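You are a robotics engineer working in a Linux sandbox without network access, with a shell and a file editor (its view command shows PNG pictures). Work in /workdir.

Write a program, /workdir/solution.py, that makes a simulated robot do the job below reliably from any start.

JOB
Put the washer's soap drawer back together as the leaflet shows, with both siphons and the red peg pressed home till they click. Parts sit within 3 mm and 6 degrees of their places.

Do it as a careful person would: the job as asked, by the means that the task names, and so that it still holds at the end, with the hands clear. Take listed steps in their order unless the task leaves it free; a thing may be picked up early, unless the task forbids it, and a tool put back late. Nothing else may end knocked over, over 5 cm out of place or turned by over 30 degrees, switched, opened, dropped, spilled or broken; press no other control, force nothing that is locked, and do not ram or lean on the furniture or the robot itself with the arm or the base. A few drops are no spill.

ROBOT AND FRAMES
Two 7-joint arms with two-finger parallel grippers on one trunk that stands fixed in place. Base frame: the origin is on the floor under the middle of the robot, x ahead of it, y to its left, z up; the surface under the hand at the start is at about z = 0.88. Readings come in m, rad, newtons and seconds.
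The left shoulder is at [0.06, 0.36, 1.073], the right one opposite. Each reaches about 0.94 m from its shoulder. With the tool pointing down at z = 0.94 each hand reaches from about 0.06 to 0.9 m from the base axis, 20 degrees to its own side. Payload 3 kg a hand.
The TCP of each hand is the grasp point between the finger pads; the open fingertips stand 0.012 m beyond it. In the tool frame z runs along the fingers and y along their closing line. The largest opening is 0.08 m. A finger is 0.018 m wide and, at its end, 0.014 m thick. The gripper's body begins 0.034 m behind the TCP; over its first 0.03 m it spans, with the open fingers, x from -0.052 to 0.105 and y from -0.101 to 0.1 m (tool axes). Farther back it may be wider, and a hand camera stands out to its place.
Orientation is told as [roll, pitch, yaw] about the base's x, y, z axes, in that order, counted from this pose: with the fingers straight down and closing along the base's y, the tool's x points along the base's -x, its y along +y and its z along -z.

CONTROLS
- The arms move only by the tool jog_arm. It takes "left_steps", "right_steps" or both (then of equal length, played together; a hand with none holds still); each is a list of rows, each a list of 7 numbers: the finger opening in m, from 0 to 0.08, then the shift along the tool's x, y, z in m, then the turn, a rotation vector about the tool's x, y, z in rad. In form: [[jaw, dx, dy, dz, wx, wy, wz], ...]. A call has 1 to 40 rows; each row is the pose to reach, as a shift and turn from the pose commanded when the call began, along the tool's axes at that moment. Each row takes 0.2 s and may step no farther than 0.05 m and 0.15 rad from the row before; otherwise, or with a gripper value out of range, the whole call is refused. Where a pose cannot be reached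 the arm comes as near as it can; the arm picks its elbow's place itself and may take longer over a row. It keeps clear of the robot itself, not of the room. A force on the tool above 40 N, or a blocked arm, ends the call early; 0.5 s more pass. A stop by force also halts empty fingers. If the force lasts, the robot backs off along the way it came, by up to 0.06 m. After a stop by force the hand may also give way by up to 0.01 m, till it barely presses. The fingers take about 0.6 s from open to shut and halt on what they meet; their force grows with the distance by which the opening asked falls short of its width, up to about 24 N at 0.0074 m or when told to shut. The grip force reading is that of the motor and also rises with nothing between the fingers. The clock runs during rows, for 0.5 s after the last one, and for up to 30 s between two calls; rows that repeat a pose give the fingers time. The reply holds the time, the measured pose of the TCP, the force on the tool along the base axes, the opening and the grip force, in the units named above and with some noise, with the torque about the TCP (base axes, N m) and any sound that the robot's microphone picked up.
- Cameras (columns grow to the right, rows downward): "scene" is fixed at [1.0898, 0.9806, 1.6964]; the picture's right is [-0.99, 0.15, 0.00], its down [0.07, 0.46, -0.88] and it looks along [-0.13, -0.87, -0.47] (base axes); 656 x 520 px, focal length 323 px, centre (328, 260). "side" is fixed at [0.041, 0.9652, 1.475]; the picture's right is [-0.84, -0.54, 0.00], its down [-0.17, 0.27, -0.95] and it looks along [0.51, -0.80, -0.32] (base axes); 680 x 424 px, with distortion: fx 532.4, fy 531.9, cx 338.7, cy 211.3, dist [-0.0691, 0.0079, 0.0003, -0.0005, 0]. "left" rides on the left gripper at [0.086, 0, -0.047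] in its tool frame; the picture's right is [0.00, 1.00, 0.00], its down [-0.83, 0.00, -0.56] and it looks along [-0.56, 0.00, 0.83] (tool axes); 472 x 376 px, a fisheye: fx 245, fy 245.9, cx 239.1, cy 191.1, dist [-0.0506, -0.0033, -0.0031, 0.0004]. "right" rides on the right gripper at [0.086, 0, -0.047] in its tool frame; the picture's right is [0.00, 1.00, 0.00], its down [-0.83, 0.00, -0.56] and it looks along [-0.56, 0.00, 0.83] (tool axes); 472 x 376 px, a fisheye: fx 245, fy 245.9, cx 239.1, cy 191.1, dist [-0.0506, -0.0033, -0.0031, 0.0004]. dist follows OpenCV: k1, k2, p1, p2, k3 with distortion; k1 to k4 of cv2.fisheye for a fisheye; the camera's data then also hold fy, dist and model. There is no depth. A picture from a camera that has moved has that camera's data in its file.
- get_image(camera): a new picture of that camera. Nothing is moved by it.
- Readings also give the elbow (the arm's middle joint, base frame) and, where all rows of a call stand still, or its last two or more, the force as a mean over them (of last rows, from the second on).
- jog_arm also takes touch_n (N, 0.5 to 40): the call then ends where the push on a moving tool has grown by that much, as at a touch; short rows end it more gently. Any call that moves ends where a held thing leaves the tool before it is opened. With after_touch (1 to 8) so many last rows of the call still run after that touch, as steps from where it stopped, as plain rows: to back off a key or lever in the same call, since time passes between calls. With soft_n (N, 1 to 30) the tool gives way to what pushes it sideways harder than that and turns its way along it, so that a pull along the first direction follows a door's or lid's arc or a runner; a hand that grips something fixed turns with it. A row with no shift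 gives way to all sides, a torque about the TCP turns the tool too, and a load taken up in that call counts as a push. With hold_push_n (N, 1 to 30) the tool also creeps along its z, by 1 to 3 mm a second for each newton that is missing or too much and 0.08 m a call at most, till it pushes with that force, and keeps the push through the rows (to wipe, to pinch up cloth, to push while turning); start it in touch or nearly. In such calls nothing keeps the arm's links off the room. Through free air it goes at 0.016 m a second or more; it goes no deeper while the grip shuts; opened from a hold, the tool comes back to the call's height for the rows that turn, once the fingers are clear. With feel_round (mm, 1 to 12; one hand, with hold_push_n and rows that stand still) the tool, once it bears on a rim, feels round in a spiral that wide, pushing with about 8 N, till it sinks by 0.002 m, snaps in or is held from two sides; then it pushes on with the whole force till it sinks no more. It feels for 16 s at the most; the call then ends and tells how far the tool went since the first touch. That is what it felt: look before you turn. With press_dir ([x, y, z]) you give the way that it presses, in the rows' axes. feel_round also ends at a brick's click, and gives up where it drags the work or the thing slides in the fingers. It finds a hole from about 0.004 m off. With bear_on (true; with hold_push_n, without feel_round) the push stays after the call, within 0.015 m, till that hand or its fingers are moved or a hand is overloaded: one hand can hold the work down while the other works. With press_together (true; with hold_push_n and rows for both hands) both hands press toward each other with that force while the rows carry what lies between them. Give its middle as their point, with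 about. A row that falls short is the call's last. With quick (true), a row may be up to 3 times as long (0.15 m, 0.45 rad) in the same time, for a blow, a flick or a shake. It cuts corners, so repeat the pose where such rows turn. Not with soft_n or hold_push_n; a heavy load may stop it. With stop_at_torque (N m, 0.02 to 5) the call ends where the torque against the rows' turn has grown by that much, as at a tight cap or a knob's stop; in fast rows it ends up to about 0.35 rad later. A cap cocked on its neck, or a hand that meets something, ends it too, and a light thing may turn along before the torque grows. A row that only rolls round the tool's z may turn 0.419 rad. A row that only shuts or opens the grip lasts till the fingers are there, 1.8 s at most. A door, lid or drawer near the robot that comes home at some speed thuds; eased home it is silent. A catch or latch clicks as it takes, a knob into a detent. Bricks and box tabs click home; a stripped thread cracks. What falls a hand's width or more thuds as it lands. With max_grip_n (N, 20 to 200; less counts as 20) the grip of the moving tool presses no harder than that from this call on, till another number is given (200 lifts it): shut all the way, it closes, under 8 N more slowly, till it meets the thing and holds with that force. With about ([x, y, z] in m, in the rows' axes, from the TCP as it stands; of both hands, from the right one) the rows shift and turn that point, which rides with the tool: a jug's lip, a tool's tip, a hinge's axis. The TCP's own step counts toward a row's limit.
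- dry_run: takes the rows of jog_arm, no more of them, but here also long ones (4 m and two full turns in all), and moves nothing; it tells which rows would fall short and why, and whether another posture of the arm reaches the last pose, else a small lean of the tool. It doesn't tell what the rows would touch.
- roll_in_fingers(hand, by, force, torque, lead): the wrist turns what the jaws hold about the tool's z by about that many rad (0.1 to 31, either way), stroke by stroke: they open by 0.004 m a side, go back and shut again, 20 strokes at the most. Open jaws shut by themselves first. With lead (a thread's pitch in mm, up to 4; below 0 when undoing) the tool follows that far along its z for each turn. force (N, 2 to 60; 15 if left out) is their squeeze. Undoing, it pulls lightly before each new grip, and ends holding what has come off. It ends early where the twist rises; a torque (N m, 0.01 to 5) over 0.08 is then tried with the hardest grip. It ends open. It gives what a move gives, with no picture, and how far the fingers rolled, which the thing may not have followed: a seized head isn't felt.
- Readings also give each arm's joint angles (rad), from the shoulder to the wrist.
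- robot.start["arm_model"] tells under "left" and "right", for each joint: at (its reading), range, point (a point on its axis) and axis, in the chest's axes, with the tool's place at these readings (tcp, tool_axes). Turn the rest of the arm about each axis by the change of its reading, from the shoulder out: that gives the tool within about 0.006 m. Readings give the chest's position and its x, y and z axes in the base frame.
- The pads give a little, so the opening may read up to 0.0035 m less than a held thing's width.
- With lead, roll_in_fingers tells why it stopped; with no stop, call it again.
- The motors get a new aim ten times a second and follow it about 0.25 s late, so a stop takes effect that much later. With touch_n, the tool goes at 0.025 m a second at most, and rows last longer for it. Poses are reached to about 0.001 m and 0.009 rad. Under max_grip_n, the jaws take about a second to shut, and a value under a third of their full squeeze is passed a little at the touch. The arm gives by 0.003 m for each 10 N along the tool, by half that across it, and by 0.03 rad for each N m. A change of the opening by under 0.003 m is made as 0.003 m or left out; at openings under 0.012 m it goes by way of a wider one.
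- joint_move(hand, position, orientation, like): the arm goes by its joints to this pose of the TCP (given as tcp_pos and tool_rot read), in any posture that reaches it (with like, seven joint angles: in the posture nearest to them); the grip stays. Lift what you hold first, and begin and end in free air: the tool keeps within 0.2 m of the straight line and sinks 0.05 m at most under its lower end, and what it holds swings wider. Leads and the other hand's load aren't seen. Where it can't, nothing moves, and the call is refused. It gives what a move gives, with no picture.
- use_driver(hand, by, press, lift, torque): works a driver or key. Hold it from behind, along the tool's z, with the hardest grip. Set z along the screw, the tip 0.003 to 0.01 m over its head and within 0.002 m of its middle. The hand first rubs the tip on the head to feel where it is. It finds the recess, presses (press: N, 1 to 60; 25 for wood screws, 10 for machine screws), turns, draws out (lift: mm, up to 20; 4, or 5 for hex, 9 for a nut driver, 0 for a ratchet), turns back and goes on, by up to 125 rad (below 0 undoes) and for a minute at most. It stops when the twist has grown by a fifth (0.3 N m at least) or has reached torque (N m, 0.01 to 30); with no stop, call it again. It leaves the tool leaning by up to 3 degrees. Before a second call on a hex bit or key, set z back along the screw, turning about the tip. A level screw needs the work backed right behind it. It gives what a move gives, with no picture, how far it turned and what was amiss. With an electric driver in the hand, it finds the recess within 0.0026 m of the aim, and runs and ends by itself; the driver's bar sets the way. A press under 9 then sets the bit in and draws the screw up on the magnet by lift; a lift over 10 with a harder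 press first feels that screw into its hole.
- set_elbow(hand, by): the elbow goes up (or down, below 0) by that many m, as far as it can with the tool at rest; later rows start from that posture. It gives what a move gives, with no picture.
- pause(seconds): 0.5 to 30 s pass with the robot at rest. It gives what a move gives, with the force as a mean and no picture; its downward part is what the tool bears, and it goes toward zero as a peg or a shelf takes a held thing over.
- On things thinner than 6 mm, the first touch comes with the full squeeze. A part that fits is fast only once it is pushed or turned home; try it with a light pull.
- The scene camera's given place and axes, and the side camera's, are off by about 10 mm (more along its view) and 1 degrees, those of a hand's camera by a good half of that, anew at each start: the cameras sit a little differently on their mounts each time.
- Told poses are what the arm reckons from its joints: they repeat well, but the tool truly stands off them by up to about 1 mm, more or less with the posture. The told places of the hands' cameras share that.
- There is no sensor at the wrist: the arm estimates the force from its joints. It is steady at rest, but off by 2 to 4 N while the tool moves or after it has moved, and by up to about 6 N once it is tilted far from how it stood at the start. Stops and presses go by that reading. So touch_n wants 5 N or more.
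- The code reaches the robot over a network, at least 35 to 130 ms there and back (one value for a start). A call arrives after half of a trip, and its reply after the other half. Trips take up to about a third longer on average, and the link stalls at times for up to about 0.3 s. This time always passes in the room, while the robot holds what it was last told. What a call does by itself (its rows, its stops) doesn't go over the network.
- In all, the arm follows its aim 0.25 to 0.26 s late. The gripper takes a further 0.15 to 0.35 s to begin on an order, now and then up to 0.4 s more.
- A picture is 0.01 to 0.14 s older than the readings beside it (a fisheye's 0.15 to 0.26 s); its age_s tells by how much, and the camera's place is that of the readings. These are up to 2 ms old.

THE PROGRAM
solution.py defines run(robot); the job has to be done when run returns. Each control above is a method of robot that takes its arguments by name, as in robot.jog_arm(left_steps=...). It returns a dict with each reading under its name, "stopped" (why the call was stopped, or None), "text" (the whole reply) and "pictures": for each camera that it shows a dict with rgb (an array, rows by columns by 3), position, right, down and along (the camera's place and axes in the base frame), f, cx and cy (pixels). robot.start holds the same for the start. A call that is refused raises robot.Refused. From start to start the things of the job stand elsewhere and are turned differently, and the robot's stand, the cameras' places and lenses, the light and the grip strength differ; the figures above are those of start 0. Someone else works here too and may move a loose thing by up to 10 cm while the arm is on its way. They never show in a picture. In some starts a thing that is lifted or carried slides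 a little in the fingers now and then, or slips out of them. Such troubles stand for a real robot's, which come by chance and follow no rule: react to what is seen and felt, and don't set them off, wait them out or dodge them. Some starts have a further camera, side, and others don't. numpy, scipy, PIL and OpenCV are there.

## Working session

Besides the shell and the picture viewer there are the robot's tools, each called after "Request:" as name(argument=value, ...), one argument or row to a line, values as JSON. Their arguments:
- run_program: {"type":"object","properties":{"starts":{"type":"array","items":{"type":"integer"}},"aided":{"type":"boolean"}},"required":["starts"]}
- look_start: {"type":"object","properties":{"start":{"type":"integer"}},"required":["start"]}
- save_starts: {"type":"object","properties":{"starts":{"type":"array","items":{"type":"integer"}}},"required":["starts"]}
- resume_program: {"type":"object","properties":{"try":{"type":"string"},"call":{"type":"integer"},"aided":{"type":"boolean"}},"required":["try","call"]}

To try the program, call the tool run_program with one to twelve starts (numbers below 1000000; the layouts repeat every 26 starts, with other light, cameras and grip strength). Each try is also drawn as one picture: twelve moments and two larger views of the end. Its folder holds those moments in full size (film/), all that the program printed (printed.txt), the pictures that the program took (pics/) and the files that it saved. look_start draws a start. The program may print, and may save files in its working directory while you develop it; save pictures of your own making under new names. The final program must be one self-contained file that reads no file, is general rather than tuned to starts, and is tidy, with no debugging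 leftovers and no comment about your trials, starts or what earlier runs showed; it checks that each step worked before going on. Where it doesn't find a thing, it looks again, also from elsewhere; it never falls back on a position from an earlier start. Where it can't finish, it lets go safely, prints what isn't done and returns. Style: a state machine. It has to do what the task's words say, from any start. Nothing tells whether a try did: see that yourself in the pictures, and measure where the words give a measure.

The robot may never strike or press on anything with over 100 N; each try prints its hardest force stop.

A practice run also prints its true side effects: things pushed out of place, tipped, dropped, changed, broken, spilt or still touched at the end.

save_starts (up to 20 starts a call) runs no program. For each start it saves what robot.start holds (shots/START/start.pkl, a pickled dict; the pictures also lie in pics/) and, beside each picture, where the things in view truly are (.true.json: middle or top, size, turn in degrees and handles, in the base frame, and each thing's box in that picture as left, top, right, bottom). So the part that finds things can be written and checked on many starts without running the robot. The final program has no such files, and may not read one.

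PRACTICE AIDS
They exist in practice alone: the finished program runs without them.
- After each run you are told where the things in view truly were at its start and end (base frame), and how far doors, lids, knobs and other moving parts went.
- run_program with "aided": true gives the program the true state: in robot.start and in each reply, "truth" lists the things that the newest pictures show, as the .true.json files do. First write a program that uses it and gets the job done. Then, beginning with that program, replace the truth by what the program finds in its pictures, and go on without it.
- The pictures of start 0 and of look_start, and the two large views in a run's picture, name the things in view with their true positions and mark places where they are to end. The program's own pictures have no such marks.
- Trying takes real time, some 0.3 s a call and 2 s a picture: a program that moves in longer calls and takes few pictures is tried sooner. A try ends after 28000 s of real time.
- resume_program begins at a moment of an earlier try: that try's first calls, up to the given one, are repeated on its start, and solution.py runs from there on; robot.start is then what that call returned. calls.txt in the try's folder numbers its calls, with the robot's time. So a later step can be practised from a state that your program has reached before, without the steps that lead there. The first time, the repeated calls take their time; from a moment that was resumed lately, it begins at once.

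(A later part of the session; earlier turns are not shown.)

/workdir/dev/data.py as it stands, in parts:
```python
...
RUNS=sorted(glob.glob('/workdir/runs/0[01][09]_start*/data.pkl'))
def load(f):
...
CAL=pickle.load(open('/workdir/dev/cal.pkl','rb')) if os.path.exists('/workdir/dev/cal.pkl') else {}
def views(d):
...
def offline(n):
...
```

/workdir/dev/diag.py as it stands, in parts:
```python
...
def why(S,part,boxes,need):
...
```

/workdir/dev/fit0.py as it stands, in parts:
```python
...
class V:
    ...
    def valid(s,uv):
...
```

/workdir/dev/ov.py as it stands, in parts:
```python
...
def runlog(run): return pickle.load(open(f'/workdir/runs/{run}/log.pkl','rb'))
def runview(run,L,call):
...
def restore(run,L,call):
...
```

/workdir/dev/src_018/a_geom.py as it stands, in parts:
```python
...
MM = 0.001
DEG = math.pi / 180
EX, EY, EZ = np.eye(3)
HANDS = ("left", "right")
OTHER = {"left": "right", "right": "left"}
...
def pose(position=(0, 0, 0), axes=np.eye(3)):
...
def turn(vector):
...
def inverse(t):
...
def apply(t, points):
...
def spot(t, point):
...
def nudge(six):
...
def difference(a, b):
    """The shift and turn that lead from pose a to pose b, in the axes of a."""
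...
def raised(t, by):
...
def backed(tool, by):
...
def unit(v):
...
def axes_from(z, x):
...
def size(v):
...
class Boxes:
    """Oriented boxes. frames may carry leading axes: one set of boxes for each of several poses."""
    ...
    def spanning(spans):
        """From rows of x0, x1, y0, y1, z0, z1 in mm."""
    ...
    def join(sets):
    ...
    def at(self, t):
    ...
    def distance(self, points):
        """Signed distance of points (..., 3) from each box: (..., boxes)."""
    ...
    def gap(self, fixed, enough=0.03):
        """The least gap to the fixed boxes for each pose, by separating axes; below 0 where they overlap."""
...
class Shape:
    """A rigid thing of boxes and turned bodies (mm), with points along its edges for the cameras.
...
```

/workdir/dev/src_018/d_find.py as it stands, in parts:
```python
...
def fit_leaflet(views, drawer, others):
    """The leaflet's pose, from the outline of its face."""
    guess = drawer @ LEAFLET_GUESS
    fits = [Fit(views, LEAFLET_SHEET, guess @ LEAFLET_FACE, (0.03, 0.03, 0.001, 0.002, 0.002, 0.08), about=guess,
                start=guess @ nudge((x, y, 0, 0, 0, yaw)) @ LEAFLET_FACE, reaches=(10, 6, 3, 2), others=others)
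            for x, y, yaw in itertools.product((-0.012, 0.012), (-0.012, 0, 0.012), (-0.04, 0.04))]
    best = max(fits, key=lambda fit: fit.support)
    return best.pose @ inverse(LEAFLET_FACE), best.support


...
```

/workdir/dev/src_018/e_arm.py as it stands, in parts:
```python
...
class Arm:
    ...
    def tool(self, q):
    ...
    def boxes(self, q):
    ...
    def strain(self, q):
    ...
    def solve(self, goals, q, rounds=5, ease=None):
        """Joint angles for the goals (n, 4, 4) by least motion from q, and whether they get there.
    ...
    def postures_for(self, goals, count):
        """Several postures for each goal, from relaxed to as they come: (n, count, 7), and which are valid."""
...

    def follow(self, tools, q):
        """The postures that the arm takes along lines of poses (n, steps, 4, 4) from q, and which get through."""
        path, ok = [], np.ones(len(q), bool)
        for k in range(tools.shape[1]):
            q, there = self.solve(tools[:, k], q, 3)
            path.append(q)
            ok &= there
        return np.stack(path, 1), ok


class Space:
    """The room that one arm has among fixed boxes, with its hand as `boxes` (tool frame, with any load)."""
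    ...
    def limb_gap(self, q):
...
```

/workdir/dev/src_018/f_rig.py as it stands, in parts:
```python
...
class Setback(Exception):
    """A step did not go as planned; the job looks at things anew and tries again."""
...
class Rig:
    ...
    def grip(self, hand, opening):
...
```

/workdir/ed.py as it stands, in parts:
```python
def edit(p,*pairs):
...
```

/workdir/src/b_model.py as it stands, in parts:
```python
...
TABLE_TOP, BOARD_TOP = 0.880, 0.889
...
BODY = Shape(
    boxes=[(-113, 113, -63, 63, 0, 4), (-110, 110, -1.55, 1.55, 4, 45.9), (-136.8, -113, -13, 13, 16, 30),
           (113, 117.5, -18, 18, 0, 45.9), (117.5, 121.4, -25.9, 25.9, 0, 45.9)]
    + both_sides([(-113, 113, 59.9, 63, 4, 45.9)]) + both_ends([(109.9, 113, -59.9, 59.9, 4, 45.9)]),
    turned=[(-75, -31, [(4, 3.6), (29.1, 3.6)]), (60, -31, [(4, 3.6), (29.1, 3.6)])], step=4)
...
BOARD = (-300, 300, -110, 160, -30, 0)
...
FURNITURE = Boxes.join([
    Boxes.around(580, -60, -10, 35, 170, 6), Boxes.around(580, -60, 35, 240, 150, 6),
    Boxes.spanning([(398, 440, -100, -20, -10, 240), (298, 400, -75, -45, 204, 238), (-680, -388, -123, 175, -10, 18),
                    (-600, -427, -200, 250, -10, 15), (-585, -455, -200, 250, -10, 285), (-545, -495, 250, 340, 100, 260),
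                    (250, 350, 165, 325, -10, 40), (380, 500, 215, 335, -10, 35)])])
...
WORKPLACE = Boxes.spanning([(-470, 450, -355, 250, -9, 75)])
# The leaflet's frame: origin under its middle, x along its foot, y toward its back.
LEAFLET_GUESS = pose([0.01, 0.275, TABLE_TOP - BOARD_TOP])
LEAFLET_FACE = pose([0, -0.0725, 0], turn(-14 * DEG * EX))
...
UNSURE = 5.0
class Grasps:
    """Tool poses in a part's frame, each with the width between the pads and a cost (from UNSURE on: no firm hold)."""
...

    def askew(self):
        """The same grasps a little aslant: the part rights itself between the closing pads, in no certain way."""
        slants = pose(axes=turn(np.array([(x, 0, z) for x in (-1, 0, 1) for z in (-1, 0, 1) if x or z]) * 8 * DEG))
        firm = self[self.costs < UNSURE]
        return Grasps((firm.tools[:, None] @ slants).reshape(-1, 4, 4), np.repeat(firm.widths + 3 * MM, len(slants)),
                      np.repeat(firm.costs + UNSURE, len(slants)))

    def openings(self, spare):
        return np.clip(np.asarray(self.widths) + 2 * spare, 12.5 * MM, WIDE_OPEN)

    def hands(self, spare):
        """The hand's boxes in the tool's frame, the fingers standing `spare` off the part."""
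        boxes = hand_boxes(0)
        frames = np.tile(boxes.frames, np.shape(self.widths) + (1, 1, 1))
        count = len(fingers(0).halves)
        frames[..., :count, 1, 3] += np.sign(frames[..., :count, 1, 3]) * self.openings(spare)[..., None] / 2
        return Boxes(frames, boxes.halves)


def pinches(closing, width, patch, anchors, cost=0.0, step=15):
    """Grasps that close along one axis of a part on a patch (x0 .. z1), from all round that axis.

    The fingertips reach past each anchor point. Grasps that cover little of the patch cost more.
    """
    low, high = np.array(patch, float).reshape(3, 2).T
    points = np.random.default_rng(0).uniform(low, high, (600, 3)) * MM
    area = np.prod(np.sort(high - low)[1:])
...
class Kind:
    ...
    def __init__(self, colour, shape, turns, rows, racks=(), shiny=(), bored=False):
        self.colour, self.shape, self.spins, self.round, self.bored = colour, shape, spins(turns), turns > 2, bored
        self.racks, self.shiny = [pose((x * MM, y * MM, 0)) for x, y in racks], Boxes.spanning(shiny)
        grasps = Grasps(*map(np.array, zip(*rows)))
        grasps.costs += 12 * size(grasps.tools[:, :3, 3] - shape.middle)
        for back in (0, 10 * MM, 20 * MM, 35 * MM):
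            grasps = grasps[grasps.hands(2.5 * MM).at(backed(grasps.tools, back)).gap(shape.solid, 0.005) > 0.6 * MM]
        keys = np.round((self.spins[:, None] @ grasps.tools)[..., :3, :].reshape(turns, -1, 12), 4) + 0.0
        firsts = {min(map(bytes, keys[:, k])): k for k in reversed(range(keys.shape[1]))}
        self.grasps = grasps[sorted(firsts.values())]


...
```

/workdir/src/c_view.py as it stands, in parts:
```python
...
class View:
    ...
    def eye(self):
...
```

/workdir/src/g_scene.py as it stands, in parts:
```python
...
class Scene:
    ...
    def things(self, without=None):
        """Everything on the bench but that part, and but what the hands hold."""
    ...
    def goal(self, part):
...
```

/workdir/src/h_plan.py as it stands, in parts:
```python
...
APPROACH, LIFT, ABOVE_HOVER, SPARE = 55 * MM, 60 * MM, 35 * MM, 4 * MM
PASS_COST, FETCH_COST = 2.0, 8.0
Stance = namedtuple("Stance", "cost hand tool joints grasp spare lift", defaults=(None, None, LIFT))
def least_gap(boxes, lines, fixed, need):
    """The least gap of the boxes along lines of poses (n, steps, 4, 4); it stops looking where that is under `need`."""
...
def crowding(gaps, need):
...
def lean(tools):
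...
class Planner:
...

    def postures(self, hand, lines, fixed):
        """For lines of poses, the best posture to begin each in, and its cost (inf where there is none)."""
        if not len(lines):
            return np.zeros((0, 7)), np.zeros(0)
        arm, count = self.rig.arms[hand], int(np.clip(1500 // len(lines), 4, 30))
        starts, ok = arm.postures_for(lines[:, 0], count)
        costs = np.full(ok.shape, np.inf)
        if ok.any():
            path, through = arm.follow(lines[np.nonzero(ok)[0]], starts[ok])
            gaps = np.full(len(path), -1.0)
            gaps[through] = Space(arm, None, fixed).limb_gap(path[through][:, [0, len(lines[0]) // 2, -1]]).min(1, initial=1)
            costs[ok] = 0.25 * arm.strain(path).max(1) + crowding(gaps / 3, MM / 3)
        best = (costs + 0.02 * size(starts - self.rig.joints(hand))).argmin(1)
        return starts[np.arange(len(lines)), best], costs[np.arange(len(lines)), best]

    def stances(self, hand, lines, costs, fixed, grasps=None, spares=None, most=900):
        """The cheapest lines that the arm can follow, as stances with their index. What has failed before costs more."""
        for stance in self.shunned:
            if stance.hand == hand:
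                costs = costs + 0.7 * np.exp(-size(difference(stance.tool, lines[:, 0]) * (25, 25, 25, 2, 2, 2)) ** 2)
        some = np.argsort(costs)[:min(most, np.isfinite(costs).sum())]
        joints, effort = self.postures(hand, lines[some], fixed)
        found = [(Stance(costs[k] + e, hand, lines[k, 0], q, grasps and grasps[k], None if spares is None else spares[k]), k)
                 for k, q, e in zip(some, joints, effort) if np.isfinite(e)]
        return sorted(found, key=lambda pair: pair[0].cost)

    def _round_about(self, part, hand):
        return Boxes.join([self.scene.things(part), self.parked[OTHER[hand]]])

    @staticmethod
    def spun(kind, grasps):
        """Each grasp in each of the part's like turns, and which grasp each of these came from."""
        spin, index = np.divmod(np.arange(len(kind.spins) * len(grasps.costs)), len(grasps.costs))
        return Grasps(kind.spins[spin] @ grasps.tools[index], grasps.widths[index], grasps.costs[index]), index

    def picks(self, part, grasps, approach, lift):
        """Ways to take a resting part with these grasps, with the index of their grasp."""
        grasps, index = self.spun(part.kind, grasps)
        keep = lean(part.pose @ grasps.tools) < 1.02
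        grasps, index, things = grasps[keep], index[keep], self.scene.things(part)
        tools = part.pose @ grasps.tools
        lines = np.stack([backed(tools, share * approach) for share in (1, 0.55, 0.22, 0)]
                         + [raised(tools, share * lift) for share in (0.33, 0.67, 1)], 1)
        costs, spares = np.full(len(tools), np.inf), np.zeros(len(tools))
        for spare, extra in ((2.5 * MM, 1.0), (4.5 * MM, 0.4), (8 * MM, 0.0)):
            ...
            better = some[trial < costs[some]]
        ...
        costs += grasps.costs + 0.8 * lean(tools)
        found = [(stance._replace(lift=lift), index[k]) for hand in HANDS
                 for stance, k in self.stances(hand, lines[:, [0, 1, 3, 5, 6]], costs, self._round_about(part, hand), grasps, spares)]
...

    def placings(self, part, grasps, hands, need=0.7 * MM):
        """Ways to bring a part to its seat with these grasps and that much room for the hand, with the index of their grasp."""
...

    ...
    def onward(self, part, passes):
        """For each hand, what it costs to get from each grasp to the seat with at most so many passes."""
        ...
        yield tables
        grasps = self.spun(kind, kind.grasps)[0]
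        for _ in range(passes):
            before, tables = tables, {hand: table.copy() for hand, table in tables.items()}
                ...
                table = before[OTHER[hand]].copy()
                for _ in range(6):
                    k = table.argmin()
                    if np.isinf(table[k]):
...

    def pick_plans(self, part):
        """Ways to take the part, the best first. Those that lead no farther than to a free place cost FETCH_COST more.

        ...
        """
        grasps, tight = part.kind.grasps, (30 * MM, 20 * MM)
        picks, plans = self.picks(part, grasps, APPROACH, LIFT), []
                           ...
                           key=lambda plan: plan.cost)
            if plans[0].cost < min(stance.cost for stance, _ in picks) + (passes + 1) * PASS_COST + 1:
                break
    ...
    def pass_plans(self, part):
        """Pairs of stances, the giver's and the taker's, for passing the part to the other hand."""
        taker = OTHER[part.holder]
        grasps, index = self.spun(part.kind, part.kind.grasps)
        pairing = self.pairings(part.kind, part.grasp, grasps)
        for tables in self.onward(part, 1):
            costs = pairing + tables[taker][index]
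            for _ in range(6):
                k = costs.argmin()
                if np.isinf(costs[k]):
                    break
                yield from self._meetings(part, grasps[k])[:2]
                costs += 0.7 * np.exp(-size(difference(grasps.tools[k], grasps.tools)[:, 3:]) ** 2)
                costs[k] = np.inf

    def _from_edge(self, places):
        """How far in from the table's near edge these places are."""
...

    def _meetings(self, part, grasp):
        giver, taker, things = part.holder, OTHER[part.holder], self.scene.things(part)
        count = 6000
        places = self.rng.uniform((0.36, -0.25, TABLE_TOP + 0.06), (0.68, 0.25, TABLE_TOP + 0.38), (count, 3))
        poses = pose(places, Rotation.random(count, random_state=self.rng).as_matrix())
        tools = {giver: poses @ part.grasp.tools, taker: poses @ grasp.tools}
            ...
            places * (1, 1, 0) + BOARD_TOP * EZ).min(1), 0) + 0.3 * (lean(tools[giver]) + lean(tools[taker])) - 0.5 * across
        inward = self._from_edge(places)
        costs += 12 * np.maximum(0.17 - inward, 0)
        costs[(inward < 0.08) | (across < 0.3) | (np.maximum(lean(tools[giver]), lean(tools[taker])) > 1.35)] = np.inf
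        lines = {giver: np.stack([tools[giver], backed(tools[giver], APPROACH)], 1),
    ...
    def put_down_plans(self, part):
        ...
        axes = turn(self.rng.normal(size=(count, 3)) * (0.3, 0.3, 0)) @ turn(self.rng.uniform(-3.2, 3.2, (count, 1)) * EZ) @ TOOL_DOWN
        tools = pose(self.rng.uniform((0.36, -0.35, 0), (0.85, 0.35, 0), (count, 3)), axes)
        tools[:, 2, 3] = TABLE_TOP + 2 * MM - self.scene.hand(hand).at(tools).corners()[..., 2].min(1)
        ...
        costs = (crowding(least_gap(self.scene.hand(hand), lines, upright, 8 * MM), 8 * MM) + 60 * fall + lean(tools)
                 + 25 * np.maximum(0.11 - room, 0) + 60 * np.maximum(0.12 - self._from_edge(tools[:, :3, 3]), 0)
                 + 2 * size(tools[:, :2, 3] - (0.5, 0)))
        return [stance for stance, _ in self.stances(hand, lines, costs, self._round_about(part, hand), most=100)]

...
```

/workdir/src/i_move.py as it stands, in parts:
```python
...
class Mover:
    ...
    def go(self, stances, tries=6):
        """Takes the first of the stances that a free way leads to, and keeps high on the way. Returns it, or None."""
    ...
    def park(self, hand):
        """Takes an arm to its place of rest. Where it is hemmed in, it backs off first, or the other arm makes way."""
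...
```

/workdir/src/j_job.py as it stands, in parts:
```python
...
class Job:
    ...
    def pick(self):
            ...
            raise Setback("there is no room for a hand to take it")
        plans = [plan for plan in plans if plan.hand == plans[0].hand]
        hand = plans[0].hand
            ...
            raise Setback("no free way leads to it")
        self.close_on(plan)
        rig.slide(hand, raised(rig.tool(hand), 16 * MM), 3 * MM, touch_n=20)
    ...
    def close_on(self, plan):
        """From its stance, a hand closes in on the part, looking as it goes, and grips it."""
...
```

View /workdir/v/a.png

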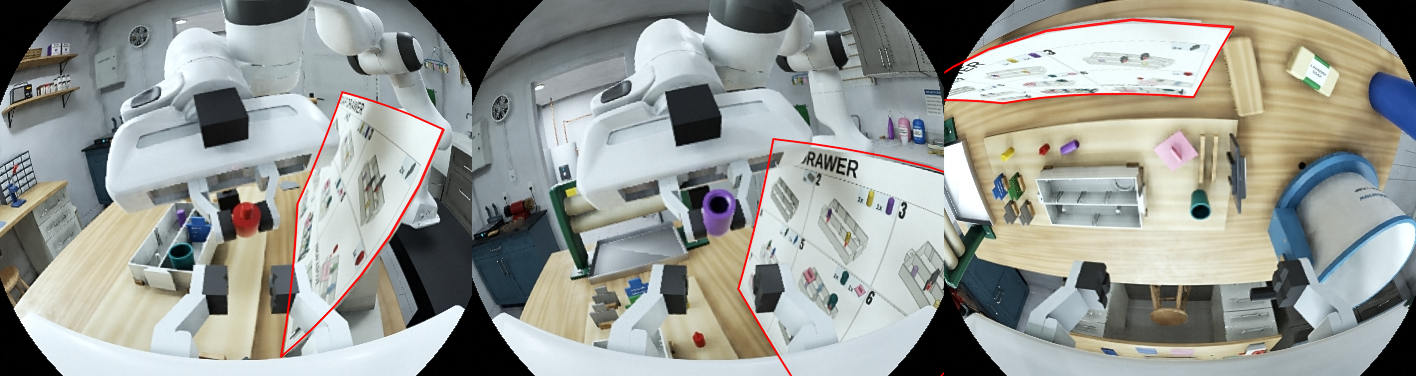

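```bash
cd /workdir && cat > /tmp/e2.py <<'EOF'
from ed import edit
edit('src/b_model.py',
('LEAFLET_GUESS =','\n\n\n# ----'),'''LEAFLET_GUESS = pose([0.01, 0.28, TABLE_TOP - BOARD_TOP])
LEAFLET_FACE = pose([0, -0.0725, 0.002], turn(-20 * DEG * EX))
LEAFLET_SHEET = Shape(boxes=[(-210, 210, 0, 1, 0, 303)], step=8)
LEAFLET = Boxes.join([Boxes.spanning([(-212, 212, -1, 12, -2, 305)]).at(LEAFLET_FACE),
                      Boxes.spanning([(-212, 212, 2, 75, 0, 200), (-212, 212, -35, 2, 0, 100)])])''')
edit('src/h_plan.py',
('    def postures(self','    def stances(self'),'''    def postures(self, hand, lines, fixed):
        """For lines of poses, the best posture to begin each in, and its cost (inf where there is none).

        Where things stand in the way of nearly all the usual postures, the elbow is swung about.
        """
        if not len(lines):
            return np.zeros((0, 7)), np.zeros(0)
        arm = self.rig.arms[hand]
        starts, ok = arm.postures_for(lines[:, 0], int(np.clip(1500 // len(lines), 4, 30)))
        joints, costs, blocked = self._best_postures(hand, lines, fixed, starts, ok)
        if np.isfinite(costs).sum() < 10 and blocked.any():
            some = np.nonzero(blocked)[0][:80]
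            joints[some], costs[some], _ = self._best_postures(hand, lines[some], fixed, *arm.swung(lines[some, 0], joints[some]))
        return joints, costs

    def _best_postures(self, hand, lines, fixed, starts, ok):
        arm, costs, reach = self.rig.arms[hand], np.full(ok.shape, np.inf), ok.copy()
        if ok.any():
            path, through = arm.follow(lines[np.nonzero(ok)[0]], starts[ok])
            gaps = np.full(len(path), -1.0)
            gaps[through] = Space(arm, None, fixed).limb_gap(path[through][:, [0, len(lines[0]) // 2, -1]]).min(1, initial=1)
            costs[ok], reach[ok] = 0.25 * arm.strain(path).max(1) + crowding(gaps / 3, MM / 3), through
        best = np.arange(len(lines)), (np.minimum(costs, 99) - reach + 0.02 * size(starts - self.rig.joints(hand))).argmin(1)
        return starts[best], costs[best], reach[best] & np.isinf(costs[best])

''',
'''        places = self.rng.uniform((0.36, -0.25, TABLE_TOP + 0.06), (0.68, 0.25, TABLE_TOP + 0.38), (count, 3))
''','''        places = self.rng.uniform((0.36, -0.25, TABLE_TOP + 0.06), (0.72, 0.25, TABLE_TOP + 0.42), (count, 3))
''',
'        count = 6000\n','        count = 8000\n',
'''        inward = self._from_edge(places)
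        costs += 12 * np.maximum(0.17 - inward, 0)
        costs[(inward < 0.08) | (across < 0.3)''','''        costs += 12 * np.maximum(0.17 - self._inward(places), 0)
        costs[(self._inward(places) < 0.08) | (across < 0.3)''',
('    def _from_edge','    def _meetings'),'''    def _inward(self, places):
        """How far in from the border of the workplace these places are, seen from above."""
        local = apply(inverse(self.scene.bench @ WORKPLACE.frames[0]), places)
        return np.min(WORKPLACE.halves[0, :2] - np.abs(local[:, :2]), 1)

''',
'''60 * np.maximum(0.12 - self._from_edge(tools[:, :3, 3]), 0)
                 + 2 * size(tools[:, :2, 3] - (0.5, 0)))''','''60 * np.maximum(0.12 - self._inward(tools[:, :3, 3]), 0)
                 + 2 * size(tools[:, :2, 3] - (0.5, 0)))''',
'(0.85, 0.35, 0)','(0.9, 0.35, 0)',
'''        return [stance for stance, _ in self.stances(hand, lines, costs, self._round_about(part, hand), most=100)]''',
'''        costs[self._inward(tools[:, :3, 3]) < 0.05] = np.inf
        return [stance for stance, _ in self.stances(hand, lines, costs, self._round_about(part, hand), most=300)]''')
edit('src/e_arm.py',
'''    def follow(self''','''    def swung(self, goals, q):
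        """Postures for the goals with the elbow swung to either side of where it is in q, and which are valid."""
        swings = np.linspace(-1.6, 1.6, 17)[:, None] * np.array([-0.4, 0, 1, 0, -1, 0, 0])
        seeds = q[:, None] + swings + 0.4 * np.abs(swings[:, 2:3]) * np.eye(7)[1]
        q, ok = self.solve(np.repeat(goals, len(swings), 0), seeds.reshape(-1, 7).clip(self.low, self.high), 14)
        return q.reshape(seeds.shape), ok.reshape(seeds.shape[:2])

    def follow(self''')
edit('src/d_find.py',
'itertools.product((-0.012, 0.012), (-0.012, 0, 0.012), (-0.04, 0.04))','itertools.product((-0.012, 0, 0.012), (-0.012, 0, 0.012), (-0.05, 0.02))')
EOF
python /tmp/e2.py && cd dev && cat t_plan.py par.sh; python - <<'EOF'
exec(open('/workdir/dev/ov.py').read().split("if __name__")[0])
for run in ('019_start47','019_start34','019_start38','013_start2'):
    L=runlog(run); c=[k[0] for k in L['snaps'] if k[1]=='survey'][0]; S=restore(run,L,c).scene
    V=[runview(run,L,p[0]) for p in L['pics'] if p[0]<=c]; T,s=fit_leaflet(V,S.drawer,Boxes.join([BODY.solid,FURNITURE]).at(S.drawer)); d=difference(S.bench,T); print(run,d[:2]*1e3,d[5]/DEG,s)
EOF
```

```text
exec(open('data.py').read())
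for n in map(int,sys.argv[1:]):
    rig,S,PL=offline(n); o=[]; T0=time.time()
    for p in S.parts:
        t0=time.time(); plans=PL.pick_plans(p); s=p.kind.colour[:3]+' '
        if not plans: s+=f'NOPICK'
        else:
            b=plans[0]; s+=f'{b.hand[0]}{b.cost:.1f}/{math.acos(1-lean(b.tool))/DEG:.0f}'; p.holder,p.grasp=b.hand,b.grasp
            for k in range(3*(b.grasp.costs<UNSURE)):
                pl=PL.place_plans(p)
                if pl: s+=f'>{math.acos(min(1,1-lean(pl[0].tool)))/DEG:.0f}'; break
                m=next(PL.pass_plans(p),None)
                if m is None: s+=' NOPASS'; break
                s+=f'~{m[0].tool[2,3]:.2f}'; p.holder,p.grasp=m[1].hand,m[1].grasp
            p.holder=None
        p.pose=S.goal(p); o.append(s+(f' t{time.time()-t0:.0f}' if time.time()-t0>8 else ''))
    print(n,' | '.join(o),f't{time.time()-T0:.0f}',flush=True)
export OMP_NUM_THREADS=1 OPENBLAS_NUM_THREADS=1; (python $1 1 10 15 16 19 21 22 > o1.txt 2>&1 & python $1 25 3 4 5 8 9 > o2.txt 2>&1; wait); cat o1.txt o2.txt | cut -c1-300
019_start47 [ 13.69 287.22] -4.481611484645908 0.8537234042553191
019_start34 [ 10.16 273.33] -1.7968691240374435 0.9413020277481323
019_start38 [  0.01 264.05] -0.005637597789441264 0.9795348837209302
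013_start2 [  6.95 284.5 ] -1.5517445787494146 0.995418098510882
```

```bash
cd /workdir/dev && cat > refit_leaf.py <<'EOF'
exec(open('data.py').read())
for n in map(int,sys.argv[1:]):
    d=load([f for f in RUNS if f'start{n}/' in f][0]); V=[v for v in views(d) if v.tag in('cal','survey')][:14]; TB=CAL[n]['drawer']; fd=pickle.load(open(f'found{n}.pkl','rb'))
    T,s=fit_leaflet(V,TB,Boxes.join([BODY.solid,FURNITURE]).at(TB)); print(n,difference(fd['L'],T)[:2]*1e3,round(s,2)); fd['L']=T; pickle.dump(fd,open(f'found{n}.pkl','wb'))
EOF
bash par.sh refit_leaf.py | tr '\n' ';'; echo; time bash par.sh t_plan.py
```

```text
1 [ 0.46 -3.74] 0.98;10 [ 0.33 -2.58] 0.98;15 [ 0.32 -4.53] 0.96;16 [-0.11 -3.29] 0.94;19 [-0.24 -1.45] 0.96;21 [-2.24 -1.89] 0.89;22 [ 0.04 -3.2 ] 0.98;25 [ 0.11 -3.11] 0.99;3 [-0.2  -1.47] 0.98;4 [ 0.62 -3.72] 0.98;5 [ 0.47 -3.73] 0.97;8 [ 1.48 -3.89] 0.92;9 [ 0.08 -1.96] 0.98;
1 pur l9.9/12 NOPASS t17 | yel l14.5/15 t14 | gre l0.4/0>0 | gre l0.4/0>0 | gre l0.4/0>0 | blu l0.4/0>0 | tea r4.2/15>15 | pin r1.4/14>15 | red l6.1/1~1.07>0 t14 | bla r1.6/0>0 t64
10 pur l7.6/18~1.05>15 t16 | yel r9.6/16~1.03~0.98>15 t23 | gre l0.4/0>0 | gre l0.5/15>15 | gre l0.5/0>0 | blu l0.4/0>0 | tea l4.3/33~0.96>0 | pin r2.5/1>0 | red l6.4/45~1.04>0 t12 | bla r3.2/15>15 t72
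15 pur l8.4/2~0.98~0.97>15 t19 | yel r8.8/1 NOPASS t12 | gre l0.4/0>0 | gre l0.5/15>15 | gre l0.5/0>0 | blu l0.4/0>0 | tea r2.8/0>0 | pin r1.3/15>15 | red l6.4/46~1.02>0 t12 | bla r2.1/0>0 t57
16 pur l6.5/11~1.00>15 t16 | yel r11.0/2 NOPASS t23 | gre r0.4/0>0 | gre r0.4/0>0 | gre r0.6/0>0 | blu r0.6/15>15 | tea r7.4/4~1.00~0.98>0 t12 | pin r1.3/15>15 | red r6.6/18~1.01>0 t12 | bla r1.9/0>0 t73
19 pur l14.3/7 t13 | yel r4.8/1~1.08>30 t19 | gre r0.4/0>0 | gre r0.4/0>0 | gre r0.5/0>0 | blu r0.4/0>0 | tea r2.9/0>0 | pin r2.6/0>0 | red r5.8/2~1.06>0 t12 | bla r1.6/3>0 t57
21 pur r14.2/16 t22 | yel r8.1/15 NOPASS t24 | gre r2.3/30>30 | gre r1.6/15>15 | gre r0.4/0>0 | blu r1.0/0>0 | tea l3.1/0>0 | pin l8.6/1 NOPASS | red r9.5/30 NOPASS t15 | bla l1.5/2>0 t77
22 pur l10.4/1 NOPASS t15 | yel l3.9/45>45 | gre l0.4/0>0 | gre l0.4/0>0 | gre l0.4/0>0 | blu l0.4/0>0 | tea r3.9/15>15 | pin r0.6/0>0 | red l6.1/2~1.08>0 t13 | bla r7.4/53~1.02>0 t54
25 pur l13.6/1 t17 | yel l3.4/1>60 | gre l0.4/0>0 | gre l0.5/0>0 | gre l0.4/0>0 | blu l0.4/0>0 | tea r3.9/15>15 | pin r2.8/1>0 | red l6.0/4~1.06>15 t15 | bla r2.0/1>0 t56
3 pur l6.5/13~0.98>15 t18 | yel r4.8/2~1.02>15 t20 | gre l0.4/0>0 | gre l0.4/0>0 | gre l0.4/0>0 | blu l0.4/0>0 | tea r2.8/1>0 | pin r0.5/0>0 | red l6.1/3~1.11>0 t14 | bla r8.0/18 t72
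4 pur l9.2/1~1.07~0.99>15 t19 | yel l10.7/17~1.01~0.98>15 t17 | gre l0.4/0>0 | gre l0.5/15>15 | gre l0.5/0>0 | blu l0.4/0>0 | tea r3.0/0>0 | pin r1.7/0>0 | red r6.6/17~1.07>15 t12 | bla r9.7/15~1.03~1.10>0 t66
5 pur l5.6/0~1.02>15 t14 | yel l0.5/16>15 | gre r0.4/0>0 | gre r0.5/0>0 | gre l0.5/0>0 | blu l0.6/15>15 | tea r2.9/0>0 | pin r2.2/30>30 | red r6.5/18~1.08>15 t12 | bla r2.5/2>0 t45
8 pur l10.8/3 NOPASS t16 | yel NOPICK t9 | gre l0.4/0>0 | gre l0.4/0>0 | gre l0.4/0>0 | blu l0.4/0>0 | tea r2.9/0>0 | pin r1.3/14>15 | red l6.1/3~1.08>0 t12 | bla r2.7/15>15 t51
9 pur r5.5/1~1.03>15 t14 | yel l4.8/3~1.05>15 t14 | gre l0.4/0>0 | gre l0.4/0>0 | gre l0.4/0>0 | blu l0.4/0>0 | tea r2.8/0>0 | pin r2.6/0>0 | red l6.1/1~1.04>0 t12 | bla r7.4/30~0.99>0 t59
real	7m45.270s
user	13m6.270s
sys	0m27.300s
```

```bash
cd /workdir/dev && cat > t_21b.py <<'EOF'
exec(open('data.py').read())
rig,S,PL=offline(int(sys.argv[1]))
for idx in map(int,sys.argv[2:]):
    for p in S.parts[:idx]: p.pose=S.goal(p)
    p=S.parts[idx]; picks=PL.picks(p,p.kind.grasps,APPROACH,LIFT); print(p.name,'picks',{h:sum(s.hand==h for s,_ in picks) for h in HANDS},'axis',p.pose[:3,2])
    for passes,T in enumerate(PL.onward(p,3)):
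        tot=sorted([(s.cost+T[s.hand][k],s) for s,k in picks],key=lambda x:x[0]); c,b=tot[0]
        print('  passes',passes,{h:(int(np.isfinite(T[h]).sum()),round(T[h].min(),1)) for h in HANDS},'best %.1f'%c,b.hand,round(b.cost,1))
        if np.isfinite(c) and passes:
            t0=time.time(); p.holder,p.grasp=b.hand,b.grasp; ms=list(itertools.islice(PL.pass_plans(p),3)); p.holder=None
            print('     meetings',[(m[0].tool[:3,3].round(2).tolist(),round(m[0].cost,1)) for m in ms],'t%.0f'%(time.time()-t0))
EOF
python t_21b.py 21 1 7 8
```

```text
bleach siphon picks {'left': 0, 'right': 371} axis [ 0.   -0.01  1.  ]
  passes 0 {'left': (31, np.float64(0.4)), 'right': (0, np.float64(inf))} best inf right 0.1
  passes 1 {'left': (31, np.float64(0.4)), 'right': (64, np.float64(3.3))} best inf right 0.1
  passes 2 {'left': (83, np.float64(0.4)), 'right': (64, np.float64(3.3))} best inf right 0.1
  passes 3 {'left': (83, np.float64(0.4)), 'right': (64, np.float64(3.3))} best inf right 0.1
softener cover picks {'left': 56, 'right': 0} axis [-0.02  0.    1.  ]
  passes 0 {'left': (0, np.float64(inf)), 'right': (56, np.float64(0.7))} best inf left 0.6
  passes 1 {'left': (233, np.float64(3.8)), 'right': (56, np.float64(0.7))} best inf left 0.6
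  passes 2 {'left': (233, np.float64(3.8)), 'right': (153, np.float64(0.7))} best inf left 0.6
  passes 3 {'left': (233, np.float64(3.8)), 'right': (153, np.float64(0.7))} best inf left 0.6
release peg picks {'left': 0, 'right': 109} axis [-0.05  0.   -1.  ]
  passes 0 {'left': (0, np.float64(inf)), 'right': (53, np.float64(0.8))} best inf right 1.5
  passes 1 {'left': (17, np.float64(4.3)), 'right': (53, np.float64(0.8))} best inf right 1.5
  passes 2 {'left': (17, np.float64(4.3)), 'right': (115, np.float64(0.8))} best inf right 1.5
  passes 3 {'left': (17, np.float64(4.3)), 'right': (115, np.float64(0.8))} best inf right 1.5
```

```bash
cd /workdir/dev && cat > t_8.py <<'EOF'
exec(open('/workdir/dev/ov.py').read().split("if __name__")[0])
exec(open('/workdir/dev/diag.py').read().split("if __name__")[0].split('\n',1)[1])
run='019_start34'; L=runlog(run); c=[k[0] for k,v in L['snaps'].items() if k[1]=='pick' and pickle.loads(v)['part']==1][0]; job=restore(run,L,c); S=job.scene; part=S.parts[1]
S.leaflet=S.bench@nudge((.01016,.27333,-.009,0,0,-1.797*DEG)); r=inverse(S.bench)@part.pose; print(spot(r,part.shape.middle)*1e3,r[:3,2],'gap to leaflet',part.shape.solid.at(part.pose).gap(LEAFLET.at(S.leaflet))*1e3)
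rows=[(a,w,o,d) for a in range(-60,61,3) for w in (0,1) for o in (-10,-7,0,7,10) for d in (-3,0,3,6)]; T=[]
for a,w,o,d in rows:
    y=part.pose[:3,2]*(1-2*w); z=turn(part.pose[:3,2]*a*DEG)@unit(-EZ+y*y[2]); T.append(pose(spot(part.pose,(0,0,.0195)),axes_from(z,np.cross(y,z)))@pose((o*MM,0,(d-12)*MM)))
T=np.array(T); G=Grasps(T,np.full(len(T),.039),np.zeros(len(T))); lines=np.stack([backed(T,b) for b in (30*MM,16*MM,7*MM,0)]+[raised(T,u) for u in (7*MM,13*MM,20*MM)],1)
g=least_gap(G.hands(2.5*MM),lines,S.things(part),-1)
for o in (0,7,10):
  for d in (-3,0,3,6):
    k=max((k for k,r in enumerate(rows) if abs(r[2])==o and r[3]==d),key=lambda k:g[k]); print(rows[k],'gap %.1f'%(g[k]*1e3),why(S,part,G[k].hands(2.5*MM).at(lines[k]),g[k]+1.5*MM))
EOF
python t_8.py
```

```text
[-32.82 190.53   1.78] [ 0.97  0.23 -0.09] gap to leaflet -1.7124932478168615
(42, 0, 0, -3) gap 1.1 [('red', [7], 2.5), ('leaflet', [0], 1.1)]
(42, 0, 0, 0) gap -1.4 [('leaflet', [0], -1.4)]
(42, 0, 0, 3) gap -4.0 [('leaflet', [0], -4.0)]
(45, 0, 0, 6) gap -6.2 [('leaflet', [0], -6.2)]
(39, 0, -7, -3) gap -0.1 [('bench', [0], -0.1)]
(39, 0, -7, 0) gap -2.4 [('bench', [0], -2.4)]
(12, 1, 7, 3) gap -3.9 [('body', [12], -2.8), ('leaflet', [6, 7, 9], -3.9)]
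(12, 1, 7, 6) gap -5.4 [('leaflet', [6, 7, 9], -5.4)]
(51, 0, 10, -3) gap -0.7 [('red', [7], 0.3), ('leaflet', [0], -0.7)]
(9, 1, 10, 0) gap -2.6 [('body', [12], -2.4), ('leaflet', [6, 7, 9], -2.6)]
(9, 1, 10, 3) gap -4.0 [('leaflet', [6, 7, 9], -4.0)]
(9, 1, 10, 6) gap -5.4 [('leaflet', [6, 7, 9], -5.4)]
```

```bash
cd /workdir/dev && cat > t_8b.py <<'EOF'
exec(open('/workdir/dev/t_8.py').read().split("rows=[")[0])
rng=np.random.default_rng(0); things=S.things(part)
def gaps(G):
    T=part.pose@G.tools; lines=np.stack([backed(T,b) for b in (0,7*MM,16*MM,30*MM)]+[raised(T,u) for u in (7*MM,13*MM,20*MM)],1)
    return least_gap(G.hands(2.5*MM),lines,things,-.012)
G,_=job.planner.spun(part.kind,part.kind.grasps); G=G[lean(part.pose@G.tools)<1.02]; t0=time.time(); g=gaps(G); print(len(g),np.sort(g)[::-1][:12]*1e3,time.time()-t0)
B=G[np.argsort(-g)[:40]]; i=np.repeat(np.arange(40),200); six=rng.uniform(-1,1,(len(i),6))*(6*MM,0,3*MM,8*DEG,8*DEG,8*DEG)-(0,0,2*MM,0,0,0)
T=B.tools[i]@pose((0,0,.01))@nudge(six)@pose((0,0,-.01)); y=apply(inverse(T),part.shape.points[::7])[...,1]; N=Grasps(T,2*np.abs(y).max(1),B.costs[i]); g=gaps(N); print((g>.7*MM).sum(),time.time()-t0)
for k in np.argsort(-g)[:10]:
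    W=part.pose@T[k]; print('gap %.1f lean %.0f w %.0f'%(g[k]*1e3,math.acos(1-lean(W))/DEG,N.widths[k]*1e3),'middle in tool',spot(inverse(T[k]),part.shape.middle)*1e3,'axis',inverse(T[k])[:3,2],'z',W[:3,2],[job.rig.arms[h].postures_for(W[None],20)[1].sum() for h in HANDS])
EOF
python t_8b.py
```

```text
[-32.82 190.53   1.78] [ 0.97  0.23 -0.09] gap to leaflet -1.7124932478168615
7004 [-2.22 -3.13 -3.21 -3.88 -4.02 -4.53 -4.84 -4.86 -5.31 -5.35 -5.38 -5.4 ] 1.2119240760803223
64 7.339926719665527
gap 7.8 lean 45 w 44 middle in tool [-5.97 -1.06 13.6 ] axis [0.14 0.96 0.25] z [ 0.71 -0.02 -0.7 ] [np.int64(20), np.int64(20)]
gap 6.1 lean 45 w 43 middle in tool [-5.65 -0.69 13.2 ] axis [0.16 0.97 0.19] z [ 0.71  0.04 -0.71] [np.int64(20), np.int64(20)]
gap 5.6 lean 43 w 43 middle in tool [ 0.5  -0.61 13.93] axis [0.14 0.96 0.25] z [ 0.68 -0.03 -0.73] [np.int64(20), np.int64(20)]
gap 5.5 lean 44 w 44 middle in tool [-5.56 -0.76 13.28] axis [0.22 0.96 0.2 ] z [ 0.69  0.03 -0.72] [np.int64(20), np.int64(20)]
gap 5.2 lean 42 w 43 middle in tool [-0.96 -0.56 13.12] axis [0.18 0.95 0.24] z [ 0.67 -0.02 -0.74] [np.int64(20), np.int64(20)]
gap 4.8 lean 46 w 44 middle in tool [-5.23 -0.96 11.69] axis [0.11 0.96 0.27] z [ 0.72 -0.04 -0.7 ] [np.int64(20), np.int64(20)]
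gap 4.3 lean 46 w 43 middle in tool [-5.53 -0.47 10.44] axis [0.16 0.97 0.2 ] z [ 0.72  0.03 -0.7 ] [np.int64(20), np.int64(19)]
gap 4.1 lean 42 w 44 middle in tool [-1.28 -0.72 13.65] axis [0.18 0.96 0.19] z [ 0.67  0.03 -0.74] [np.int64(20), np.int64(20)]
gap 4.0 lean 42 w 43 middle in tool [-5.55 -0.66 10.83] axis [0.18 0.96 0.19] z [ 0.66  0.03 -0.75] [np.int64(20), np.int64(20)]
gap 3.5 lean 42 w 43 middle in tool [-3.99 -0.6  10.73] axis [0.13 0.97 0.19] z [ 0.67  0.03 -0.75] [np.int64(20), np.int64(20)]
```

```bash
cd /workdir && cat > /tmp/e3.py <<'EOF'
from ed import edit
edit('src/b_model.py',('    def askew(self):','    def openings(self'),'',
'''        for back in (0, 10 * MM, 20 * MM, 35 * MM):
            grasps = grasps[grasps.hands(2.5 * MM).at(backed(grasps.tools, back)).gap(shape.solid, 0.005) > 0.6 * MM]
''','''        grasps = grasps.fitting(shape)
''',
'''        return Boxes(frames, boxes.halves)

''','''        return Boxes(frames, boxes.halves)

    def fitting(self, shape):
        """Those with which the open hand gets round the part without touching it."""
        grasps = self
        for back in (0, 10 * MM, 20 * MM, 35 * MM):
            grasps = grasps[grasps.hands(2.5 * MM).at(backed(grasps.tools, back)).gap(shape.solid, 0.005) > 0.6 * MM]
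        return grasps

''')
edit('src/h_plan.py',
'PASS_COST, FETCH_COST = 2.0, 8.0','TIGHT = (30 * MM, 20 * MM)\nPASS_COST, FETCH_COST = 2.0, 10.0',
('    def picks(self','        costs, spares = np.full'),'''    @staticmethod
    def _pick_lines(tools, approach, lift):
        return np.stack([backed(tools, share * approach) for share in (1, 0.55, 0.22, 0)]
                        + [raised(tools, share * lift) for share in (0.33, 0.67, 1)], 1)

    def picks(self, part, grasps, approach, lift):
        """Ways to take a resting part with these grasps, with the index of their grasp."""
        tools, things = part.pose @ grasps.tools, self.scene.things(part)
        lines = self._pick_lines(tools, approach, lift)
''',
'''        found = [(stance._replace(lift=lift), index[k]) for hand in HANDS''','''        found = [(stance._replace(lift=lift), k) for hand in HANDS''',
'''    def placings(self''','''    def tweaked(self, part, grasps):
        """For a part in a tight corner: the grasps that most nearly fit, shifted and slanted a little in many ways."""
        lines = self._pick_lines(part.pose @ grasps.tools, *TIGHT)
        gaps = least_gap(grasps.hands(2.5 * MM), lines, self.scene.things(part), -0.012)
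        some, tip = np.repeat(np.argsort(-gaps)[:40], 200), pose(10 * MM * EZ)
        tweaks = self.rng.uniform((-6, 0, -5, -8, -8, -8), (6, 0, 1, 8, 8, 8), (len(some), 6)) * np.repeat((MM, DEG), 3)
        tools = grasps.tools[some] @ tip @ nudge(tweaks) @ inverse(tip)
        local = apply(inverse(tools), part.shape.filling) / MM
        between = np.sum((np.abs(local[..., 0]) < 8) & (np.abs(local[..., 2] - 1) < 10), 1)
        tweaked = Grasps(tools, grasps.widths[some] + 3 * MM, UNSURE + 30 / (between + 1))
        return tweaked[between > 2].fitting(part.shape)

    def placings(self''',
('        grasps = self.spun(kind, kind.grasps)[0]\n        for _ in range(passes)','                for _ in range(6):\n                    k = table.argmin()'),
'''        grasps, before = self.spun(kind, kind.grasps)[0], dict.fromkeys(HANDS, np.inf)
        for _ in range(passes):
            news = {hand: np.where(tables[hand] < before[hand], tables[hand], np.inf) for hand in HANDS}
            before, tables = tables, dict(tables)
            for hand in HANDS:
                table = news[OTHER[hand]]
''',
('        grasps, tight = part.kind.grasps','            if plans[0].cost <'),
'''        grasps, index = self.spun(part.kind, part.kind.grasps)
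        downward = lean(part.pose @ grasps.tools) < 1.02
        grasps, index = grasps[downward], index[downward]
        picks, plans = self.picks(part, grasps, APPROACH, LIFT), []
        if len(picks) < 10 or picks[0][0].cost > UNSURE:
            picks += [(stance._replace(cost=stance.cost + 1), k) for stance, k in self.picks(part, grasps, *TIGHT)]
        if not picks:
            return [stance for stance, _ in self.picks(part, self.tweaked(part, grasps), *TIGHT)]
        fetch = FETCH_COST + 2 * part.setbacks
        for passes, tables in enumerate(self.onward(part, 3)):
            plans = sorted((stance._replace(cost=stance.cost + min(tables[stance.hand][index[k]], fetch)) for stance, k in picks),
                           key=lambda plan: plan.cost)
''',
'(passes + 1) * PASS_COST + 1:','(passes + 1) * (PASS_COST + 1):',
'Those that lead no farther than to a free place cost FETCH_COST more.','Those that lead no farther than to a free place cost much more.',
'for tables in self.onward(part, 1):','for tables in self.onward(part, 2):')
edit('src/j_job.py',
('        plans = [plan for plan in plans if plan.hand == plans[0].hand]','        self.close_on(plan)'),'''        for hand in (plans[0].hand, OTHER[plans[0].hand]):
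            own, plan = [plan for plan in plans if plan.hand == hand], None
            if own:
                self.mover.park(OTHER[hand])
                rig.grip(hand, max(plan.grasp.openings(plan.spare) for plan in own[:3]))
                plan = self.mover.go(own)
            if plan:
                break
        else:
            raise Setback("no free way leads to it")
''')
EOF
python /tmp/e3.py && cd dev && sed -i 's/for k in range(3\*(b/for k in range(4*(b/' t_plan.py && time bash par.sh t_plan.py
```

```text
Still running in the background as job /tmp/bash_jobs.1000/986fb85c8c59 (pid 9309).
```

```bash
cat /tmp/bash_jobs.1000/986fb85c8c59/stdout /tmp/bash_jobs.1000/986fb85c8c59/stderr
```

```text
1 pur l11.9/12 NOPASS t25 | yel l16.5/15 t26 | gre l0.4/0>0 | gre l0.4/0>0 | gre l0.4/0>0 | blu l0.4/0>0 | tea r4.2/15>15 | pin r1.4/14>15 | red l6.1/1~1.07>0 t14 | bla r1.6/0>0 t83
10 pur l7.6/18~1.05>15 t18 | yel r8.3/16~1.03~0.98>15 t28 | gre l0.4/0>0 | gre l0.5/15>15 | gre l0.5/0>0 | blu l0.4/0>0 | tea l4.3/33~0.96>0 t8 | pin r2.5/1>0 | red l6.4/45~1.04>0 t13 | bla r3.2/15>15 t82
15 pur l8.4/2~0.98~0.97>15 t27 | yel r10.8/1 NOPASS t28 | gre l0.4/0>0 | gre l0.5/15>15 | gre l0.5/0>0 | blu l0.4/0>0 | tea r2.8/0>0 | pin r1.3/15>15 | red l6.4/46~1.02>0 t14 | bla r2.1/0>0 t85
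16 pur l6.5/11~1.00>15 t17 | yel r13.0/2~1.03~1.04~1.06>30 t54 | gre r0.4/0>0 | gre r0.4/0>0 | gre r0.6/0>0 | blu r0.6/15>15 | tea r7.4/4~1.06~0.95>0 t13 | pin r1.3/15>15 | red r6.6/18~1.06>0 t14 | bla r1.9/0>0 t110
19 pur l16.3/7 t29 | yel r4.8/1~1.08>30 t19 | gre r0.4/0>0 | gre r0.4/0>0 | gre r0.5/0>0 | blu r0.4/0>0 | tea r2.9/0>0 | pin r2.6/0>0 | red r5.8/2~1.06>0 t12 | bla r1.6/3>0 t74
21 pur r16.2/16 t45 | yel r10.1/15 NOPASS t37 | gre r2.3/30>30 | gre r1.6/15>15 | gre r0.4/0>0 | blu r1.0/0>0 | tea l3.1/0>0 | pin l10.6/1~1.10~1.11~1.01>15 t10 | red r11.5/30 NOPASS t22 | bla l1.5/2>0 t131
22 pur l12.4/1 NOPASS t30 | yel l3.9/45>45 | gre l0.4/0>0 | gre l0.4/0>0 | gre l0.4/0>0 | blu l0.4/0>0 | tea r3.9/15>15 | pin r0.6/0>0 | red l6.1/2~1.08>0 t15 | bla r7.4/53~1.02>0 t74
25 pur l15.6/1 t25 | yel l3.4/1>60 | gre l0.4/0>0 | gre l0.5/0>0 | gre l0.4/0>0 | blu l0.4/0>0 | tea r3.9/15>15 | pin r2.8/1>0 | red l6.0/4~1.06>15 t14 | bla r2.0/1>0 t61
3 pur l6.5/13~0.98>15 t15 | yel r4.8/2~1.02>15 t21 | gre l0.4/0>0 | gre l0.4/0>0 | gre l0.4/0>0 | blu l0.4/0>0 | tea r2.8/1>0 | pin r0.5/0>0 | red l6.1/3~1.11>0 t13 | bla r7.5/15 t72
4 pur l9.1/1~1.07~0.99>15 t28 | yel l9.0/17~1.01~0.98>15 t27 | gre l0.4/0>0 | gre l0.5/15>15 | gre l0.5/0>0 | blu l0.4/0>0 | tea r3.0/0>0 | pin r1.7/0>0 | red r6.6/17~1.07>15 t12 | bla r8.7/2~1.01~1.10>0 t90
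5 pur l5.6/0~1.02>15 t17 | yel l0.5/16>15 | gre r0.4/0>0 | gre r0.5/0>0 | gre l0.5/0>0 | blu l0.6/15>15 | tea r2.9/0>0 | pin r2.2/30>30 | red r6.5/18~1.08>15 t14 | bla r2.5/2>0 t52
8 pur l12.8/3 NOPASS t31 | yel l6.0/41 t9 | gre l0.4/0>0 | gre l0.4/0>0 | gre l0.4/0>0 | blu l0.4/0>0 | tea r2.9/0>0 | pin r1.3/14>15 | red l6.1/3~1.06>0 t14 | bla r2.7/15>15 t70
9 pur r5.5/1~1.03>15 t16 | yel l4.8/3~1.05>15 t17 | gre l0.4/0>0 | gre l0.4/0>0 | gre l0.4/0>0 | blu l0.4/0>0 | tea r2.8/0>0 | pin r2.6/0>0 | red l6.1/1~1.04>0 t13 | bla r7.4/30~0.99>0 t67

real	10m50.440s
user	17m4.588s
sys	0m27.645s
```

```bash
cd /workdir/dev && cat > t_21c.py <<'EOF'
exec(open('data.py').read())
rig,S,PL=offline(21); S.parts[0].pose=S.goal(S.parts[0]); p=S.parts[1]; T=list(PL.onward(p,2))[-1]; D=next(PL.onward(p,0))
G,index=PL.spun(p.kind,p.kind.grasps); keep=(lean(G.tools)<1.02)&(np.arange(len(index))//len(p.kind.grasps.costs)%2==0); G,index=G[keep],index[keep]
for x,y in eval(sys.argv[1]):
    on=Boxes.spanning([BOARD]).at(S.bench).distance(np.array([x,y,.885]))[0]<0; p.pose=pose((x,y,BOARD_TOP if on else TABLE_TOP)); pk=PL.picks(p,G,APPROACH,LIFT)
    print(x,y,'board' if on else 'table',{h:(sum(s.hand==h for s,k in pk),round(float(min([s.cost+T[h][index[k]] for s,k in pk if s.hand==h],default=99)),1)) for h in HANDS},flush=True)
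EOF
export OMP_NUM_THREADS=1; python t_21c.py "[(.63,-.02),(.63,.02),(.63,.06),(.645,.02),(.645,.06),(.58,-.3),(.62,-.3),(.6,-.25)]" > o1.txt & python t_21c.py "[(.85,-.06),(.85,-.02),(.85,.02),(.85,.06),(.88,-.15),(.88,-.25),(.87,0),(.72,-.16)]" > o2.txt; wait; cat o1.txt o2.txt
```

```text
0.63 -0.02 board {'left': (95, 1.3), 'right': (84, inf)}
0.63 0.02 board {'left': (182, 1.0), 'right': (45, inf)}
0.63 0.06 board {'left': (249, 0.8), 'right': (16, inf)}
0.645 0.02 board {'left': (114, 0.9), 'right': (13, inf)}
0.645 0.06 board {'left': (166, 0.7), 'right': (0, 99.0)}
0.58 -0.3 table {'left': (0, 99.0), 'right': (193, inf)}
0.62 -0.3 board {'left': (0, 99.0), 'right': (352, inf)}
0.6 -0.25 board {'left': (0, 99.0), 'right': (211, inf)}
0.85 -0.06 board {'left': (0, 99.0), 'right': (0, 99.0)}
0.85 -0.02 board {'left': (0, 99.0), 'right': (0, 99.0)}
0.85 0.02 board {'left': (1, 7.1), 'right': (0, 99.0)}
0.85 0.06 board {'left': (11, 3.4), 'right': (0, 99.0)}
0.88 -0.15 table {'left': (0, 99.0), 'right': (0, 99.0)}
0.88 -0.25 table {'left': (0, 99.0), 'right': (13, inf)}
0.87 0 table {'left': (0, 99.0), 'right': (0, 99.0)}
0.72 -0.16 board {'left': (0, 99.0), 'right': (89, inf)}
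```

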